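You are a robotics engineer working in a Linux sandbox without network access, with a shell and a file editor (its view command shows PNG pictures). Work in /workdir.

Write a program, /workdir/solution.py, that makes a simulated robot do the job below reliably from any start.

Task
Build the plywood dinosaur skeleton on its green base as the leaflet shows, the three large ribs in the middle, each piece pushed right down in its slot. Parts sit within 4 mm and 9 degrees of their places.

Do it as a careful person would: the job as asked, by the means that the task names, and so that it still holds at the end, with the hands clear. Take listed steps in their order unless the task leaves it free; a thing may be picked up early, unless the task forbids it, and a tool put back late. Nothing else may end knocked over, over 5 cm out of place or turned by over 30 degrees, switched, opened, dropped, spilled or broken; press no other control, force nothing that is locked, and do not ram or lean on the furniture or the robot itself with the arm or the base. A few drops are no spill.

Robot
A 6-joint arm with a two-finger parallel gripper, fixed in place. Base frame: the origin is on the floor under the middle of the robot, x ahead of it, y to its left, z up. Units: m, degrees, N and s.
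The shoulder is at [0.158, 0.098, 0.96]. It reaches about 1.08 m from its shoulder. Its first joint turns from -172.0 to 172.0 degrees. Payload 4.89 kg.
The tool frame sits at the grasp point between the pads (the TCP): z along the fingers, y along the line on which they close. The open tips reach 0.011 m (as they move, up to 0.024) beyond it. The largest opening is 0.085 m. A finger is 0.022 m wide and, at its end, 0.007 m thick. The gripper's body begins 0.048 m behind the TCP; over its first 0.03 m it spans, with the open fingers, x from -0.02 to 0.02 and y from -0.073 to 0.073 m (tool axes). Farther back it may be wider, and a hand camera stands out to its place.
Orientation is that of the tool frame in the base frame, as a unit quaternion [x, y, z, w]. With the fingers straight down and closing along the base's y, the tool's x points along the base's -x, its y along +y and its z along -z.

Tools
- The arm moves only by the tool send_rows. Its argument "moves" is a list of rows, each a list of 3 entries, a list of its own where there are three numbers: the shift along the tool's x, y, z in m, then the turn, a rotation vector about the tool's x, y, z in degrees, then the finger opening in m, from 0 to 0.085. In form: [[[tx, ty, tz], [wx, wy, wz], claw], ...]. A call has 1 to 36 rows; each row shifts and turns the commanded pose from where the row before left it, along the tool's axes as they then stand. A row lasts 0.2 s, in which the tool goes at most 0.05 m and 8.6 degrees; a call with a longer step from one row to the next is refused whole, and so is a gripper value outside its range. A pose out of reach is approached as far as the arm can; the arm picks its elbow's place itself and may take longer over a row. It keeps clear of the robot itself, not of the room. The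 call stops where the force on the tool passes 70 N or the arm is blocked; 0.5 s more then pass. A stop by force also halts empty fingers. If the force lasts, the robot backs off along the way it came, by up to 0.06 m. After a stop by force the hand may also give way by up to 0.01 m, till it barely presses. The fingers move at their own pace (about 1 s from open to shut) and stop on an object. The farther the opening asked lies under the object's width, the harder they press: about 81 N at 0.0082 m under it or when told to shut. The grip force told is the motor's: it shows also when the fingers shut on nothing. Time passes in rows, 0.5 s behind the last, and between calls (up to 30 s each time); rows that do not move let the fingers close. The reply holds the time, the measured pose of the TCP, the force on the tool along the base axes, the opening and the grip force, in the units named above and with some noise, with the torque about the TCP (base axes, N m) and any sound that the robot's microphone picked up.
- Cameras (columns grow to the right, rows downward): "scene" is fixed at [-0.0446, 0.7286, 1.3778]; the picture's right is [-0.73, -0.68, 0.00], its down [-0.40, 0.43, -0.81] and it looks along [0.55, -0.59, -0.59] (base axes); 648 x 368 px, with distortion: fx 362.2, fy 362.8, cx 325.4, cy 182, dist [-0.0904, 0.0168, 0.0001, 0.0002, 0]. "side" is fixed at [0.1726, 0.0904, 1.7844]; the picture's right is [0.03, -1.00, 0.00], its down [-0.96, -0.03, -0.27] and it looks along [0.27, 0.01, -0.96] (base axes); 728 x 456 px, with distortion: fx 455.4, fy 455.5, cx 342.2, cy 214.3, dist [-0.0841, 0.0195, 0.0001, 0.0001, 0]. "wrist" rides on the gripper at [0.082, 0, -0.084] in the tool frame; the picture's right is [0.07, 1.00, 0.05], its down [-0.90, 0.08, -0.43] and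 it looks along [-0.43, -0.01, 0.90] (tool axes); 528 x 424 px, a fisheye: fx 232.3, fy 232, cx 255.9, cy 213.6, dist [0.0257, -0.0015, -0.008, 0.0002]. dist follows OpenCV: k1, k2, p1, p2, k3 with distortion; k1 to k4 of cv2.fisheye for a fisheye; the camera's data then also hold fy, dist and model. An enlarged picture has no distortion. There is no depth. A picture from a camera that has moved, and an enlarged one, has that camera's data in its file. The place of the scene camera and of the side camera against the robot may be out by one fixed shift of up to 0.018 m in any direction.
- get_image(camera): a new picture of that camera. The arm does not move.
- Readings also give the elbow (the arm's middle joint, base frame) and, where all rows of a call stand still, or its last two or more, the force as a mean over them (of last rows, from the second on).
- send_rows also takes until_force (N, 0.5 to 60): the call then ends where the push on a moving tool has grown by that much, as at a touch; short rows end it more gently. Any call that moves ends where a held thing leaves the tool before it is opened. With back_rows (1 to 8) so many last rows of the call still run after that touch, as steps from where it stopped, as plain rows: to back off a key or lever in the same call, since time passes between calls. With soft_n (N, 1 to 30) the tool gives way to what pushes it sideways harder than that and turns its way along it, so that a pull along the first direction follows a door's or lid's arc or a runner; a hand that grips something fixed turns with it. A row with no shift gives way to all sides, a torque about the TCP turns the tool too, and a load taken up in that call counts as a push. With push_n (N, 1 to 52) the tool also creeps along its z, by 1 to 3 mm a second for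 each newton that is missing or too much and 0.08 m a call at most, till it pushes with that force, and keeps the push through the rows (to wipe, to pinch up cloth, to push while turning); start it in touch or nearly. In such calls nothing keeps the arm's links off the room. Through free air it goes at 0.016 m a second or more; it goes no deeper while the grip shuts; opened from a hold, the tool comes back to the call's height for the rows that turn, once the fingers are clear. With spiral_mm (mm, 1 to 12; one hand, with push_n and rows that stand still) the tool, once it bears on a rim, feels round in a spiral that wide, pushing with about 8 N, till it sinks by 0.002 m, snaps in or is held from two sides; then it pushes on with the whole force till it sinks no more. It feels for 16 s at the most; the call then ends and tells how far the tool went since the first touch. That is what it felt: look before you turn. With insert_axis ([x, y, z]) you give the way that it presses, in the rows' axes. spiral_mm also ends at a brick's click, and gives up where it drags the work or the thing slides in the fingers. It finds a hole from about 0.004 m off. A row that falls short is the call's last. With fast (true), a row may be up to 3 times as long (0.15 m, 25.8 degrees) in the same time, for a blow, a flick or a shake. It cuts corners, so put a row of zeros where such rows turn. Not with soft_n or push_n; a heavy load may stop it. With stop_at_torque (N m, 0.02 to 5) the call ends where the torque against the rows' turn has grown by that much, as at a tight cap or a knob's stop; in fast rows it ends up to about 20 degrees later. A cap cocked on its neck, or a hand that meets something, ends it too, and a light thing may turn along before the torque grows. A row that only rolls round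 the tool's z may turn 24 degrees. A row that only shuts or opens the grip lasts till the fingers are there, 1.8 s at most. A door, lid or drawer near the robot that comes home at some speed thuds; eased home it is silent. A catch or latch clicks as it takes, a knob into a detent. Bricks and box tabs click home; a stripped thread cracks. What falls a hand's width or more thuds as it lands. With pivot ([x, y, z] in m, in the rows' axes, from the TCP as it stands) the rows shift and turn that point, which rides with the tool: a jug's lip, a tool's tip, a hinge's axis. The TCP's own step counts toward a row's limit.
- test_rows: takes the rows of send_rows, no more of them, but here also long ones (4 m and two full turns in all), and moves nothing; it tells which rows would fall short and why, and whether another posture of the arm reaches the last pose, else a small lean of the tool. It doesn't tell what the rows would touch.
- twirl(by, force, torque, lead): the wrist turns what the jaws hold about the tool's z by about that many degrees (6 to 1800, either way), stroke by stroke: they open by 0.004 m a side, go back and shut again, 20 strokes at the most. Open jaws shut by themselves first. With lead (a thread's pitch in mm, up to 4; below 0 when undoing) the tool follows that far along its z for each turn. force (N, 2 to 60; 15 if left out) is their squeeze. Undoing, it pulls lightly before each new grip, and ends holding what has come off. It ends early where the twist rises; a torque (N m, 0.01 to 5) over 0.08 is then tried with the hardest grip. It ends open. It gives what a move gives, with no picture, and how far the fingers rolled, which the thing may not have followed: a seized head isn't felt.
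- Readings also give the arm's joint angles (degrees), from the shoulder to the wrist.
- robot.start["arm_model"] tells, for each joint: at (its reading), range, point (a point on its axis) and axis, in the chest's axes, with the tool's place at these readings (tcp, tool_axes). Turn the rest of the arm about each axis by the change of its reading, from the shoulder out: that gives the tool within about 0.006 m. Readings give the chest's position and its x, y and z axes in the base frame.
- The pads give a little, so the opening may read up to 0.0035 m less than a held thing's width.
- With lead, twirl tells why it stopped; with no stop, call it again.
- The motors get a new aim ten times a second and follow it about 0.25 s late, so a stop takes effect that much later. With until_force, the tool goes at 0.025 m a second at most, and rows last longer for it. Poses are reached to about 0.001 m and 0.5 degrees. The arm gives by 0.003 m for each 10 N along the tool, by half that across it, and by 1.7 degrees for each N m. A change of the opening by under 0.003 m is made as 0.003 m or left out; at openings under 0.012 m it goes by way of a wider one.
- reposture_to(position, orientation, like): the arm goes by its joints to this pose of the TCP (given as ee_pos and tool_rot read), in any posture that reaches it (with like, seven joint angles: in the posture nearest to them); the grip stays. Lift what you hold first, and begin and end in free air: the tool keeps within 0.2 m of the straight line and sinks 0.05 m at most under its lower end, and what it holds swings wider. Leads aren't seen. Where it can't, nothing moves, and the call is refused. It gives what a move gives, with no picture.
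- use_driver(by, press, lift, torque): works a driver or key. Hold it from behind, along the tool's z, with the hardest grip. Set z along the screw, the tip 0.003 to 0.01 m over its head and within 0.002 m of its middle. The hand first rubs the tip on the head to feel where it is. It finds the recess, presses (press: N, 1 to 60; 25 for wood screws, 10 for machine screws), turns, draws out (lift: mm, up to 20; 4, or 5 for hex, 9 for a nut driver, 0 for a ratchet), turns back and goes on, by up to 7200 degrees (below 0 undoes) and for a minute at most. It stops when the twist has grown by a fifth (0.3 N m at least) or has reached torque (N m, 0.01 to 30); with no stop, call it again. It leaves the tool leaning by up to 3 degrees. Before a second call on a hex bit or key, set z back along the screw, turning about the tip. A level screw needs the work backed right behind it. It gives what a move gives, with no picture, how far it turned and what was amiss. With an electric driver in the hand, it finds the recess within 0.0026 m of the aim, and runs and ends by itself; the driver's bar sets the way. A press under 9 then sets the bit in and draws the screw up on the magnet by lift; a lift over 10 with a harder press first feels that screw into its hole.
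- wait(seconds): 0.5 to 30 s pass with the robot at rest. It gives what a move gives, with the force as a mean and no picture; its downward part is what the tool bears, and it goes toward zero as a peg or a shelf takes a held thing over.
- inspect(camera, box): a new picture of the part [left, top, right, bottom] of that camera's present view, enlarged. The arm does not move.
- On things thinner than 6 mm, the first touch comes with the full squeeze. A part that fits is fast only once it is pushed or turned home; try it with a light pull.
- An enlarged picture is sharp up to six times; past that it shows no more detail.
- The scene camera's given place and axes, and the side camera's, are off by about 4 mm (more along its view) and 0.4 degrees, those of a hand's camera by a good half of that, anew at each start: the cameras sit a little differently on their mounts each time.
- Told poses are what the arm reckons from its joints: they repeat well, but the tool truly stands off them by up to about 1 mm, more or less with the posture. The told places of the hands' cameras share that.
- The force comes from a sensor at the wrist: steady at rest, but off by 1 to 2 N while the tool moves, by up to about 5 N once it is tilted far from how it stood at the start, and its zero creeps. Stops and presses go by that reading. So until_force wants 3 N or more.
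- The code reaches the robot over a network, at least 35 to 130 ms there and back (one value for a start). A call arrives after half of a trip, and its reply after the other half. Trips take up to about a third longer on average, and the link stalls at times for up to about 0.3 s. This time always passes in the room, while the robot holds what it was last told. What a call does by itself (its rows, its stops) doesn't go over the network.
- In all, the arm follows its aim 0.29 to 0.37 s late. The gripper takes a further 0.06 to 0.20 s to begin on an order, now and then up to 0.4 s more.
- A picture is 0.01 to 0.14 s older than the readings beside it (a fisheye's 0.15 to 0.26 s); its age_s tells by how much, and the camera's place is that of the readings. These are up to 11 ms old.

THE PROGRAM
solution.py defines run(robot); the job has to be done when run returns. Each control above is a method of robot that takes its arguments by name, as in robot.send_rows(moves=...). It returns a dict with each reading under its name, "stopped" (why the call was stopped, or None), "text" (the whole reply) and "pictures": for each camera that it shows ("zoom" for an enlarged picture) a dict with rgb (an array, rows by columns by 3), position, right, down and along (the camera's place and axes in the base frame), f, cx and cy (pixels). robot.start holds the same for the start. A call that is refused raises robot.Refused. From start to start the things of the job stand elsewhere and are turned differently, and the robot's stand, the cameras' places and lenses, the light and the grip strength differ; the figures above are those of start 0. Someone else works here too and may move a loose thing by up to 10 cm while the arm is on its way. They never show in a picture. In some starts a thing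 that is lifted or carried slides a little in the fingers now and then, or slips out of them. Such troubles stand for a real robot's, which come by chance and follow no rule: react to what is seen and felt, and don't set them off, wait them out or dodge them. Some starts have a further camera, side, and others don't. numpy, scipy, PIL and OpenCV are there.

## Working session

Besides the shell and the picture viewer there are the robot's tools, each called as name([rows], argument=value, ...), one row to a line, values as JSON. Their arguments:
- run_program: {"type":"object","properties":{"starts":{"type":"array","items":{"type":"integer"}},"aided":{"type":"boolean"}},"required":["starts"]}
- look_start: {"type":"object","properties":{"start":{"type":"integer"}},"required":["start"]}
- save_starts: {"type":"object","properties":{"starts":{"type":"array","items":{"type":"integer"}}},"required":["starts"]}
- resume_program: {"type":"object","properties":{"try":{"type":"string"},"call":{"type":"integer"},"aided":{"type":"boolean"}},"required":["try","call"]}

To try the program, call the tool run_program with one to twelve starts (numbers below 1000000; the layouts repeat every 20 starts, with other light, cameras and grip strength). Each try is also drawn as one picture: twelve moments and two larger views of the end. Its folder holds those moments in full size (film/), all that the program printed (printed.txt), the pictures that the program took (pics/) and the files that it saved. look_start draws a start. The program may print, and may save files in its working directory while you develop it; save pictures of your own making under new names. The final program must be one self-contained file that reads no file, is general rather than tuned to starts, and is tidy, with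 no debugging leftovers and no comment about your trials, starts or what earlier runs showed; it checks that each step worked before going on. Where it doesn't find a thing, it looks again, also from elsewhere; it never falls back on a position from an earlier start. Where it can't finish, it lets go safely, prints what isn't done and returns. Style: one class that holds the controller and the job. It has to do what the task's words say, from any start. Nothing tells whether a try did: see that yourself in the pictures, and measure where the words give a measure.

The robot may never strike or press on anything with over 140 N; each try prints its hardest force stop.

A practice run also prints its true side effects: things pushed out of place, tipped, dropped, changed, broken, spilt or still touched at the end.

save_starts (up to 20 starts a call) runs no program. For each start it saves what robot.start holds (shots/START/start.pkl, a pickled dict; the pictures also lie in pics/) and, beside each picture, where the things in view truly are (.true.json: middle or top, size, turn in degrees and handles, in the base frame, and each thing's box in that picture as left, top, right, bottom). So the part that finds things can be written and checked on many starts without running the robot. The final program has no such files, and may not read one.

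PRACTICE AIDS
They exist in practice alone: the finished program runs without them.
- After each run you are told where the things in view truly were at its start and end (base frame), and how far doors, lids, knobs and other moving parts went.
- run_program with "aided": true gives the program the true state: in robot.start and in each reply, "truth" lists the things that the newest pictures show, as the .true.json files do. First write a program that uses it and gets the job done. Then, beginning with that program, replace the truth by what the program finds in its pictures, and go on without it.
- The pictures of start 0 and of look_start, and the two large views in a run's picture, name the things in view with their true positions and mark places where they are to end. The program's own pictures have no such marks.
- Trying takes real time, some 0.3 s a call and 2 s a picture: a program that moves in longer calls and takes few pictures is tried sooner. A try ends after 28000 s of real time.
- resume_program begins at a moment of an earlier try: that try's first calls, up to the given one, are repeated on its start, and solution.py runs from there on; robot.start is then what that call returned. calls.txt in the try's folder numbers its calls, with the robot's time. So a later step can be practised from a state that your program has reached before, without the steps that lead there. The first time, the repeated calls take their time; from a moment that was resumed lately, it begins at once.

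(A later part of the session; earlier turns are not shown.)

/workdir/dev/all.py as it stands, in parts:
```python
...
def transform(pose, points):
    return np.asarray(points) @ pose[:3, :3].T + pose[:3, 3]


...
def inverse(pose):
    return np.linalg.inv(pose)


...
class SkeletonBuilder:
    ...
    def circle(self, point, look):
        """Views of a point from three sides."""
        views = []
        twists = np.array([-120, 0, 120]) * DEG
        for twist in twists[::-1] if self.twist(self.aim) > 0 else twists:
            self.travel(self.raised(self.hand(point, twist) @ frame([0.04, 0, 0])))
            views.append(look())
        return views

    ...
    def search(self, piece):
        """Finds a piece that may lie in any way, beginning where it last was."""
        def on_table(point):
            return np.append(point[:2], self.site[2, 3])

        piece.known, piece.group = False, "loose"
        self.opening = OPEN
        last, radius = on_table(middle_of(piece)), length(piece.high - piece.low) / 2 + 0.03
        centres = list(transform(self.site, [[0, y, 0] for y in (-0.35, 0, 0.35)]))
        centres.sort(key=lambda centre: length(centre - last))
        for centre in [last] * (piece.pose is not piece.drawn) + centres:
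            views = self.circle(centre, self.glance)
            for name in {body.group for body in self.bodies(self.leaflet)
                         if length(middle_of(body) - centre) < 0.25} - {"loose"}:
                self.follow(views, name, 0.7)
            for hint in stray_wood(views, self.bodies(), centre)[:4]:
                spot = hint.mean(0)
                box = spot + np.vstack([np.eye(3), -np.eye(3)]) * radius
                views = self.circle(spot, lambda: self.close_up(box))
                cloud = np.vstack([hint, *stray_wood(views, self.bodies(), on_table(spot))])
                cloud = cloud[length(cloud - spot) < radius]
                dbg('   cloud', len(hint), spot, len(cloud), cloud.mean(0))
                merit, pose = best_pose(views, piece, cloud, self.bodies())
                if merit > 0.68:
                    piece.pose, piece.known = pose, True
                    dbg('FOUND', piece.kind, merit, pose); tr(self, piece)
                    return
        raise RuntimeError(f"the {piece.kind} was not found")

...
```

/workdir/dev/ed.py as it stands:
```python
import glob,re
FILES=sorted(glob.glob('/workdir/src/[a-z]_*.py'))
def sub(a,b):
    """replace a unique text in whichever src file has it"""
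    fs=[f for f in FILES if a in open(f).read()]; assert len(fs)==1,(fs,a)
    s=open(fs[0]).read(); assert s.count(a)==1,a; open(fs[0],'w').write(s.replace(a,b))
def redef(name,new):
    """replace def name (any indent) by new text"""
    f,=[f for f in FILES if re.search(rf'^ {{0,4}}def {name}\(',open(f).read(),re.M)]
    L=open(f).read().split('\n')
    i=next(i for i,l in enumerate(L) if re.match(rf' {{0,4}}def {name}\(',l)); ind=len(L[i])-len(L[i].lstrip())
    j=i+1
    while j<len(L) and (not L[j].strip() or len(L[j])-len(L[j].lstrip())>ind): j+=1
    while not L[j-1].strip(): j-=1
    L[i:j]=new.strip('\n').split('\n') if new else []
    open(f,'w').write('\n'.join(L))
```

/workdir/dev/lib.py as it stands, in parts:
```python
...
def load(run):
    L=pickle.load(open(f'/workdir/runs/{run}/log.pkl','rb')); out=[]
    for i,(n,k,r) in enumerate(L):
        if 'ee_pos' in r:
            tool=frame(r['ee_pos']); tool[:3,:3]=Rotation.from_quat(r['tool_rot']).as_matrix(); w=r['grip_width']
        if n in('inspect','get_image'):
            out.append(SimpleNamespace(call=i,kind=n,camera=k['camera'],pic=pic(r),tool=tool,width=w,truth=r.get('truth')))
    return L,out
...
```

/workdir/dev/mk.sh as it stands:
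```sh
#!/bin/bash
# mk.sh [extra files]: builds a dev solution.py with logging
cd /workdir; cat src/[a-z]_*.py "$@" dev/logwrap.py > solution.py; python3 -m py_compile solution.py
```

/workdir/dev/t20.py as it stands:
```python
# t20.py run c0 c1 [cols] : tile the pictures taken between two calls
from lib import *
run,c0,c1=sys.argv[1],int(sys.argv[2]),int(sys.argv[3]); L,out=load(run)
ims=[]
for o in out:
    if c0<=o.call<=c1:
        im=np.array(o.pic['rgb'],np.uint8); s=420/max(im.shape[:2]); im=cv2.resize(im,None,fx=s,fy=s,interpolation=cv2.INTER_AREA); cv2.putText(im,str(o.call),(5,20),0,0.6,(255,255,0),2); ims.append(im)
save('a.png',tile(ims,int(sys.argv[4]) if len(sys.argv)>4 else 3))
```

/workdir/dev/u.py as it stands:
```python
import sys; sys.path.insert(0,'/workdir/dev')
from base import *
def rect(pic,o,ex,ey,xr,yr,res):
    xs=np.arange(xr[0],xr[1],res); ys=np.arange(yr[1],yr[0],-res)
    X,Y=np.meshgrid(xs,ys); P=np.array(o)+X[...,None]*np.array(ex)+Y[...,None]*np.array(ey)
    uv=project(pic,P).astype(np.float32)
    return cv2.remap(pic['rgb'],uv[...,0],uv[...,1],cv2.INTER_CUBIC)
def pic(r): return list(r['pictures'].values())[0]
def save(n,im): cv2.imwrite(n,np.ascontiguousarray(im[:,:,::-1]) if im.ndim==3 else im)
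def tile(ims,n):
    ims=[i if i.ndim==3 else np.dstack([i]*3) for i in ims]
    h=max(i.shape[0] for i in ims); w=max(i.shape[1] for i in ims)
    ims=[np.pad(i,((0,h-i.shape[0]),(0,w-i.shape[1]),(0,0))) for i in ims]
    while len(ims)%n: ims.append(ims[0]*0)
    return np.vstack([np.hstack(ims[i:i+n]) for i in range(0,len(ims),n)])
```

```bash
cd /workdir/dev; python3 - <<'EOF'
from lib import *
L,out=load('023_start35')
for i in range(121,130): print(i,L[i][0],L[i][2].get('time'),L[i][2].get('ee_pos'),[(t['centre'],t['yaw'],t['tilt']) for t in L[i][2].get('truth') or [] if t['name'].endswith(('small leg frame'))])
print([ (i,l[0][:4]) for i,l in enumerate(L[36:118],36) if l[0]!='test_rows'])
EOF
python3 t20.py 023_start35 124 136
```

```text
121 send_rows 134.5 [0.0579, 0.7978, 0.8695] [([0.057, 0.798, 0.814], 141.0, 0)]
122 send_rows 136.2 [0.0581, 0.7978, 0.899] [([0.057, 0.798, 0.844], 141.0, 0)]
123 send_rows 138.2 [0.123, 0.7594, 1.0155] [([-0.088, 0.969, 0.796], -47.0, 102)]
124 send_rows 143.3 [0.161, 0.7696, 0.9135] [([-0.128, 1.043, 0.753], 43.0, 90)]
125 get_image None None [([-0.128, 1.043, 0.753], 43.0, 90)]
126 send_rows 148.1 [0.1124, 0.7206, 0.9134] [([-0.128, 1.043, 0.753], 43.0, 90)]
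127 get_image None None [([-0.128, 1.043, 0.753], 43.0, 90)]
128 send_rows 152.9 [0.0946, 0.7875, 0.9138] [([-0.128, 1.043, 0.753], 43.0, 90)]
129 get_image None None [([-0.128, 1.043, 0.753], 43.0, 90)]
[(36, 'get_'), (37, 'send'), (38, 'insp'), (100, 'send'), (101, 'send'), (102, 'send'), (103, 'send'), (104, 'send'), (105, 'insp'), (106, 'send'), (107, 'insp'), (108, 'send'), (109, 'insp'), (110, 'send'), (111, 'insp'), (112, 'insp'), (113, 'send'), (114, 'send'), (115, 'send'), (116, 'insp'), (117, 'send')]
```

View /workdir/dev/a.png

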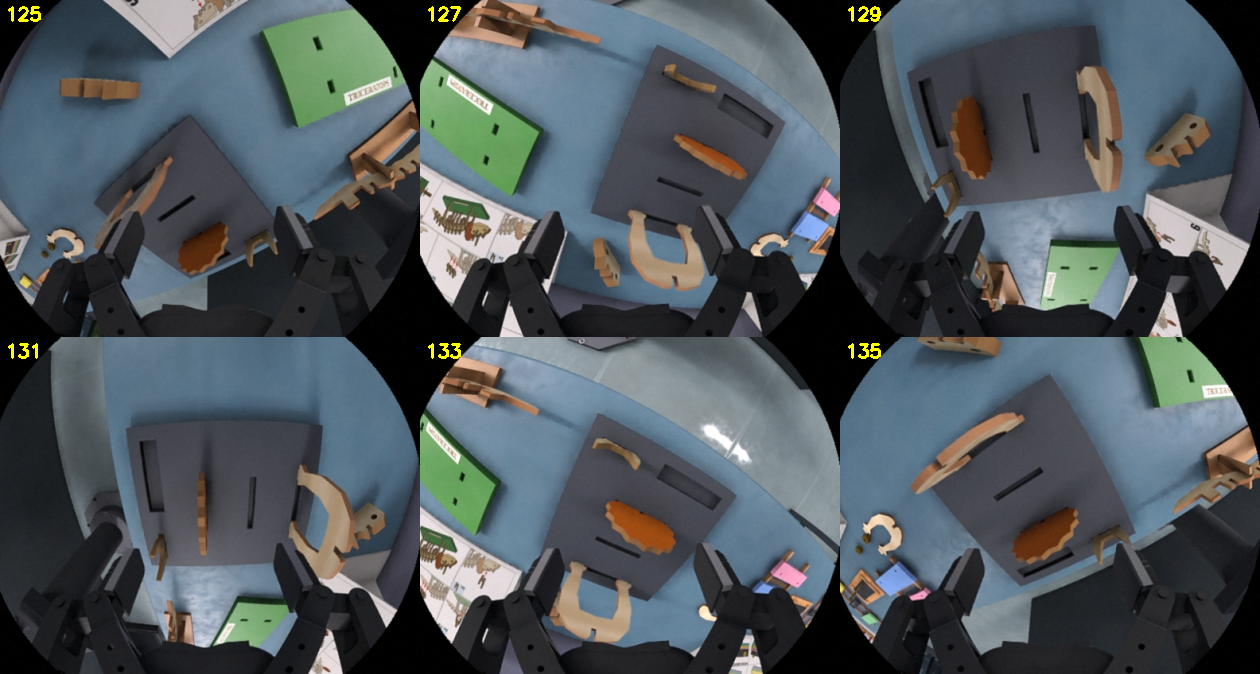

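```bash
cd /workdir/dev; python3 - <<'EOF'
from ed import *
sub("for y in (-0.35, 0, 0.35)]))","for y in (-0.6, -0.3, 0, 0.3, 0.6)]))")
sub('''        """Views of a point from three sides."""
        views = []
''','''        """Views of a point from three sides, for which the hand stays near the kit."""
        views = []
        local = transform(inverse(self.site), point)
        point = transform(self.site, np.clip(local, [-0.25, -0.58, 0], [0.2, 0.58, 0]))
''')
EOF
sed -i 's/^DROP = .*/DROP = lambda n, kind: n != 3/' drop.py; cd ..; dev/mk.sh dev/drop.py
```

```text
(no output)
```

run_program(starts=[3,7,10,15], aided=true)

```text
start 3: the program ran to its end; ended at 97 s after 42 calls; force stops 0; side effects: dn skull is still touched; picture: runs/024_start3/film.png
truly, at the start (base frame, m): small leg frame middle [0.251, 0.544, 0.791], turned 121.0 degrees; large leg frame middle [0.3, 0.573, 0.796], turned 121.0 degrees; large rib middle [0.693, 0.092, 0.785], turned 137.0 degrees; large rib middle [0.76, 0.03, 0.785], turned 137.0 degrees; large rib middle [0.765, 0.103, 0.785], turned 137.0 degrees; small rib middle [0.654, 0.05, 0.776], turned 137.0 degrees; small rib middle [0.721, -0.012, 0.776], turned 137.0 degrees; tail bone middle [0.603, 0.02, 0.76], turned 137.0 degrees; tail bone middle [0.649, -0.022, 0.76], turned 137.0 degrees; tail bone middle [0.695, -0.065, 0.76], turned 137.0 degrees; neck frill middle [0.202, 0.514, 0.777], turned 121.0 degrees; horn piece middle [0.183, 0.435, 0.766], turned 121.0 degrees; dinosaur skull middle [0.226, 0.333, 0.756], turned -133.0 degrees; dinosaur backbone middle [0.377, 0.114, 0.782], turned -47.0 degrees; backbone holder middle [0.376, 0.115, 0.773], turned -47.0 degrees;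 rib holder middle [0.707, 0.04, 0.741], turned -43.0 degrees
truly, at the end (base frame, m): small leg frame middle [0.251, 0.544, 0.791], turned 121.0 degrees; large leg frame middle [0.3, 0.573, 0.796], turned 121.0 degrees; large rib middle [0.693, 0.092, 0.785], turned 137.0 degrees; large rib middle [0.76, 0.03, 0.785], turned 137.0 degrees; large rib middle [0.765, 0.103, 0.785], turned 137.0 degrees; small rib middle [0.654, 0.05, 0.776], turned 137.0 degrees; small rib middle [0.721, -0.012, 0.776], turned 137.0 degrees; tail bone middle [0.603, 0.02, 0.76], turned 137.0 degrees; tail bone middle [0.649, -0.022, 0.76], turned 137.0 degrees; tail bone middle [0.695, -0.065, 0.76], turned 137.0 degrees; neck frill middle [0.202, 0.514, 0.777], turned 121.0 degrees; horn piece middle [0.183, 0.435, 0.766], turned 121.0 degrees; dinosaur skull middle [0.225, 0.333, 0.786], turned -133.0 degrees; dinosaur backbone middle [0.377, 0.114, 0.782], turned -47.0 degrees; skeleton base middle [0.417, 0.282, 0.741], turned -23.0 degrees; leg holder middle [0.226, 0.529, 0.741], turned -59.0 degrees
Traceback (most recent call last):
  File "solution.py", line 1669, in build
    self.clear_site()
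    ~~~~~~~~~~~~~~~^^
  File "solution.py", line 1641, in clear_site
    self.bring(skull, places)
    ~~~~~~~~~~^^^^^^^^^^^^^^^
  File "solution.py", line 1613, in bring
    elif self.pick(piece, way.grip) and not self.put(way.place):
                                            ~~~~~~~~^^^^^^^^^^^
  File "solution.py", line 1691, in put
    if not self.armed:
           ^^^^^^^^^^
AttributeError: 'Dropper' object has no attribute 'armed'

During handling of the above exception, another exception occurred:

Traceback (most recent call last):
  File "solution.py", line 1734, in run
    try: _run(w)
         ~~~~^^^
  File "solution.py", line 1720, in run
    Dropper(robot).build()
    ~~~~~~~~~~~~~~~~~~~~^^
  File "solution.py", line 1679, in build
    self.set_aside()
    ~~~~~~~~~~~~~~^^
  File "solution.py", line 1595, in set_aside
    if self.put(place):
       ~~~~~~~~^^^^^^^
  File "solution.py", line 1691, in put
    if not self.armed:
           ^^^^^^^^^^
AttributeError: 'Dropper' object has no attribute 'armed'

start 7: the program ran to its end; ended at 1997 s after 1313 calls; force stops 0; side effects: dn horns on the floor; picture: runs/024_start7/film.png
truly, at the start (base frame, m): small leg frame middle [0.147, 0.708, 0.797], turned 132.0 degrees; large leg frame middle [0.194, 0.75, 0.802], turned 132.0 degrees; large rib middle [0.637, 0.305, 0.79], turned 137.0 degrees; large rib middle [0.711, 0.236, 0.79], turned 137.0 degrees; large rib middle [0.717, 0.316, 0.79], turned 137.0 degrees; small rib middle [0.594, 0.258, 0.78], turned 137.0 degrees; small rib middle [0.668, 0.189, 0.78], turned 137.0 degrees; tail bone middle [0.537, 0.225, 0.762], turned 137.0 degrees; tail bone middle [0.588, 0.178, 0.762], turned 137.0 degrees; tail bone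 middle [0.639, 0.13, 0.762], turned 137.0 degrees; neck frill middle [0.1, 0.666, 0.781], turned 132.0 degrees; horn piece middle [0.096, 0.575, 0.769], turned 132.0 degrees; dinosaur skull middle [0.303, 0.859, 0.758], turned 165.0 degrees; dinosaur backbone middle [0.312, 0.39, 0.787], turned -35.0 degrees; rib holder middle [0.653, 0.247, 0.741], turned -43.0 degrees; backbone holder middle [0.311, 0.391, 0.777], turned -35.0 degrees
truly, at the end (base frame, m): small leg frame middle [0.373, 0.558, 0.796], turned -122.0 degrees; large leg frame middle [0.491, 0.485, 0.801], turned -122.0 degrees; large rib middle [0.413, 0.534, 0.836], turned -122.0 degrees; large rib middle [0.432, 0.522, 0.84], turned -121.0 degrees; large rib middle [0.452, 0.51, 0.841], turned -121.0 degrees; small rib middle [0.393, 0.546, 0.842], turned -122.0 degrees; small rib middle [0.472, 0.497, 0.85], turned 58.0 degrees; tail bone middle [0.491, 0.537, 0.753], turned 104.0 degrees; tail bone middle [0.538, 0.456, 0.836], turned 58.0 degrees; tail bone middle [0.559, 0.443, 0.823], turned -122.0 degrees; neck frill middle [0.35, 0.573, 0.857], turned 58.0 degrees; horn piece middle [0.114, 0.337, -0.004], turned -80.0 degrees; dinosaur skull middle [0.298, 0.605, 0.846], turned -32.0 degrees; dinosaur backbone middle [0.433, 0.521, 0.829], turned -32.0 degrees; leaflet middle [0.541, 0.681, 0.864], turned -46.0 degrees; skeleton base middle [0.432, 0.522, 0.741], turned -32.0 degrees
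The small leg frame slipped out of the fingers.
The large leg frame slipped out of the fingers.
The large rib slipped out of the fingers.
The large rib slipped out of the fingers.
The large rib slipped out of the fingers.
The small rib slipped out of the fingers.
The small rib slipped out of the fingers.
The tail bone slipped out of the fingers.
FAILED 9 the tail bone cannot be reached where it lies
The tail bone slipped out of the fingers.
The tail bone slipped out of the fingers.
The neck frill slipped out of the fingers.
The skull slipped out of the fingers.
The horn piece slipped out of the fingers.
FAILED 14 the horn piece was not found

start 10: the program ran to its end; ended at 1765 s after 1142 calls; force stops 0; side effects: none; picture: runs/024_start10/film.png
truly, at the start (base frame, m): small leg frame middle [0.105, 0.695, 0.803], turned 155.0 degrees; large leg frame middle [0.129, 0.746, 0.808], turned 155.0 degrees; large rib middle [0.584, 0.36, 0.798], turned 140.0 degrees; large rib middle [0.653, 0.302, 0.798], turned 140.0 degrees; large rib middle [0.655, 0.374, 0.798], turned 140.0 degrees; small rib middle [0.548, 0.317, 0.788], turned 140.0 degrees; small rib middle [0.617, 0.259, 0.788], turned 140.0 degrees; tail bone middle [0.499, 0.285, 0.773], turned 140.0 degrees; tail bone middle [0.546, 0.245, 0.773], turned 140.0 degrees; tail bone middle [0.593, 0.205, 0.773], turned 140.0 degrees; neck frill middle [0.081, 0.644, 0.79], turned 155.0 degrees; horn piece middle [0.109, 0.568, 0.779], turned 155.0 degrees; dinosaur skull middle [0.264, 0.821, 0.769], turned -150.0 degrees; dinosaur backbone middle [0.283, 0.388, 0.794], turned -34.0 degrees; backbone holder middle [0.282, 0.388, 0.785], turned -34.0 degrees; skeleton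 base middle [0.369, 0.516, 0.754], turned -60.0 degrees
truly, at the end (base frame, m): small leg frame middle [0.336, 0.571, 0.802], turned 31.0 degrees; large leg frame middle [0.399, 0.464, 0.807], turned 30.0 degrees; large rib middle [0.357, 0.535, 0.839], turned 31.0 degrees; large rib middle [0.368, 0.518, 0.842], turned 31.0 degrees; large rib middle [0.378, 0.5, 0.843], turned -150.0 degrees; small rib middle [0.347, 0.553, 0.844], turned 31.0 degrees; small rib middle [0.389, 0.482, 0.851], turned -149.0 degrees; tail bone middle [0.413, 0.442, 0.849], turned 31.0 degrees; tail bone middle [0.306, 0.386, 0.757], turned -71.0 degrees; tail bone middle [0.436, 0.403, 0.827], turned -149.0 degrees; neck frill middle [0.324, 0.592, 0.857], turned 31.0 degrees; horn piece middle [0.3, 0.631, 0.875], turned -149.0 degrees; dinosaur skull middle [0.296, 0.639, 0.847], turned -59.0 degrees; dinosaur backbone middle [0.368, 0.517, 0.832], turned -59.0 degrees; skeleton base middle [0.368, 0.518, 0.754], turned -60.0 degrees; leaflet middle [0.525, 0.688, 0.884], turned -40.0 degrees
The small leg frame slipped out of the fingers.
The large leg frame slipped out of the fingers.
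The large rib slipped out of the fingers.
The large rib slipped out of the fingers.
The large rib slipped out of the fingers.
The small rib slipped out of the fingers.
The small rib slipped out of the fingers.
The tail bone slipped out of the fingers.
The tail bone slipped out of the fingers.
FAILED 10 the tail bone was not found
The tail bone slipped out of the fingers.
The neck frill slipped out of the fingers.
The skull slipped out of the fingers.
The horn piece slipped out of the fingers.

start 15: the program ran to its end; ended at 111 s after 123 calls; force stops 0; side effects: dn skull is still touched; picture: runs/024_start15/film.png
truly, at the start (base frame, m): small leg frame middle [0.058, 0.798, 0.814], turned 141.0 degrees; large leg frame middle [0.098, 0.848, 0.82], turned 141.0 degrees; large rib middle [0.557, 0.373, 0.808], turned 157.0 degrees; large rib middle [0.652, 0.332, 0.808], turned 157.0 degrees; large rib middle [0.63, 0.412, 0.808], turned 157.0 degrees; small rib middle [0.532, 0.314, 0.797], turned 157.0 degrees; small rib middle [0.626, 0.273, 0.797], turned 157.0 degrees; tail bone middle [0.489, 0.263, 0.779], turned 157.0 degrees; tail bone middle [0.554, 0.235, 0.779], turned 157.0 degrees; tail bone middle [0.619, 0.206, 0.779], turned 157.0 degrees; neck frill middle [0.017, 0.748, 0.799], turned 141.0 degrees; horn piece middle [0.028, 0.656, 0.786], turned 141.0 degrees; dinosaur skull middle [0.251, 0.815, 0.775], turned 91.0 degrees; dinosaur backbone middle [0.252, 0.463, 0.804], turned -41.0 degrees; backbone holder middle [0.252, 0.463, 0.794], turned -41.0 degrees; rib holder middle [0.592, 0.323, 0.758], turned -23.0 degrees
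truly, at the end (base frame, m): small leg frame middle [0.058, 0.798, 0.814], turned 141.0 degrees; large leg frame middle [0.098, 0.848, 0.82], turned 141.0 degrees; large rib middle [0.557, 0.373, 0.808], turned 157.0 degrees; large rib middle [0.652, 0.332, 0.808], turned 157.0 degrees; large rib middle [0.63, 0.412, 0.808], turned 157.0 degrees; small rib middle [0.532, 0.314, 0.797], turned 157.0 degrees; small rib middle [0.626, 0.273, 0.797], turned 157.0 degrees; tail bone middle [0.489, 0.263, 0.779], turned 157.0 degrees; tail bone middle [0.554, 0.235, 0.779], turned 157.0 degrees; tail bone middle [0.619, 0.206, 0.779], turned 157.0 degrees; neck frill middle [0.017, 0.748, 0.799], turned 141.0 degrees; horn piece middle [0.028, 0.656, 0.786], turned 141.0 degrees; dinosaur skull middle [0.251, 0.814, 0.804], turned 91.0 degrees; dinosaur backbone middle [0.252, 0.463, 0.804], turned -41.0 degrees; leg holder middle [0.037, 0.773, 0.758], turned -39.0 degrees; skeleton base middle [0.347, 0.593, 0.758], turned -53.0 degrees
Traceback (most recent call last):
  File "solution.py", line 1669, in build
    self.clear_site()
    ~~~~~~~~~~~~~~~^^
  File "solution.py", line 1641, in clear_site
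    self.bring(skull, places)
    ~~~~~~~~~~^^^^^^^^^^^^^^^
  File "solution.py", line 1613, in bring
    elif self.pick(piece, way.grip) and not self.put(way.place):
                                            ~~~~~~~~^^^^^^^^^^^
  File "solution.py", line 1691, in put
    if not self.armed:
           ^^^^^^^^^^
AttributeError: 'Dropper' object has no attribute 'armed'

During handling of the above exception, another exception occurred:

Traceback (most recent call last):
  File "solution.py", line 1734, in run
    try: _run(w)
         ~~~~^^^
  File "solution.py", line 1720, in run
    Dropper(robot).build()
    ~~~~~~~~~~~~~~~~~~~~^^
  File "solution.py", line 1679, in build
    self.set_aside()
    ~~~~~~~~~~~~~~^^
  File "solution.py", line 1595, in set_aside
    if self.put(place):
       ~~~~~~~~^^^^^^^
  File "solution.py", line 1691, in put
    if not self.armed:
           ^^^^^^^^^^
AttributeError: 'Dropper' object has no attribute 'armed'
```

```bash
cd /workdir && cat dev/drop.py && cat dev/mk.sh && wc -l src/*
```

```text
DROP = lambda n, kind: n != 3
class Dropper(SkeletonBuilder):
    n = 0
    def put(self, place):
        grip = self.grip
        if not self.armed:
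            return super().put(place)
        self.armed = False
        goal = self.raised(place.host.pose @ place.local @ inverse(self.in_hand))
        rows = self.rows_through(self.crossing(self.aim, goal, goal[2, 3], 5))
        k = int(self.rng.integers(2, 11)) if self.rng.random() < 0.75 else int(self.rng.integers(5, len(rows)))
        k = min(k, len(rows) - 1, 32)
        rows = rows[:k + 3]
        for r in rows[k:]: r[2] = float(min(grip.width + 0.02, OPEN))
        self.held.pose, self.held = self.held.pose, None
        self.reading = self.robot.send_rows(moves=rows)
        self.piece.pose = self.tool @ self.in_hand
        self.aim = self.tool
        dbg('DROPPED', k, len(self.robot.log))
        raise InterruptedError
    def pick(self, piece, grip):
        self.piece = piece
        return super().pick(piece, grip)
    def add(self, kind, *a):
        self.n += 1
        if self.n == 1: self.rng = np.random.default_rng(int(self.mm * 1e9) % 1000)
        self.armed = DROP(self.n, kind)
        try:
            super().add(kind, *a)
        except RuntimeError as e:
            dbg('FAILED', e, len(self.robot.log)); print('FAILED', self.n, e)
            self.piece.kind += ' lost'
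            if self.n <= 3 or kind == 'skull': raise
def run(robot):
    Dropper(robot).build()
#!/bin/bash
# mk.sh [extra files]: builds a dev solution.py with logging
cd /workdir; cat src/[a-z]_*.py "$@" dev/logwrap.py > solution.py; python3 -m py_compile solution.py
   33 src/a_head.py
   89 src/b_kit.py
  400 src/c_vision.py
  217 src/d_search.py
  177 src/e_grips.py
  217 src/m_control.py
  203 src/n_find.py
  348 src/p_job.py
 1684 total
```

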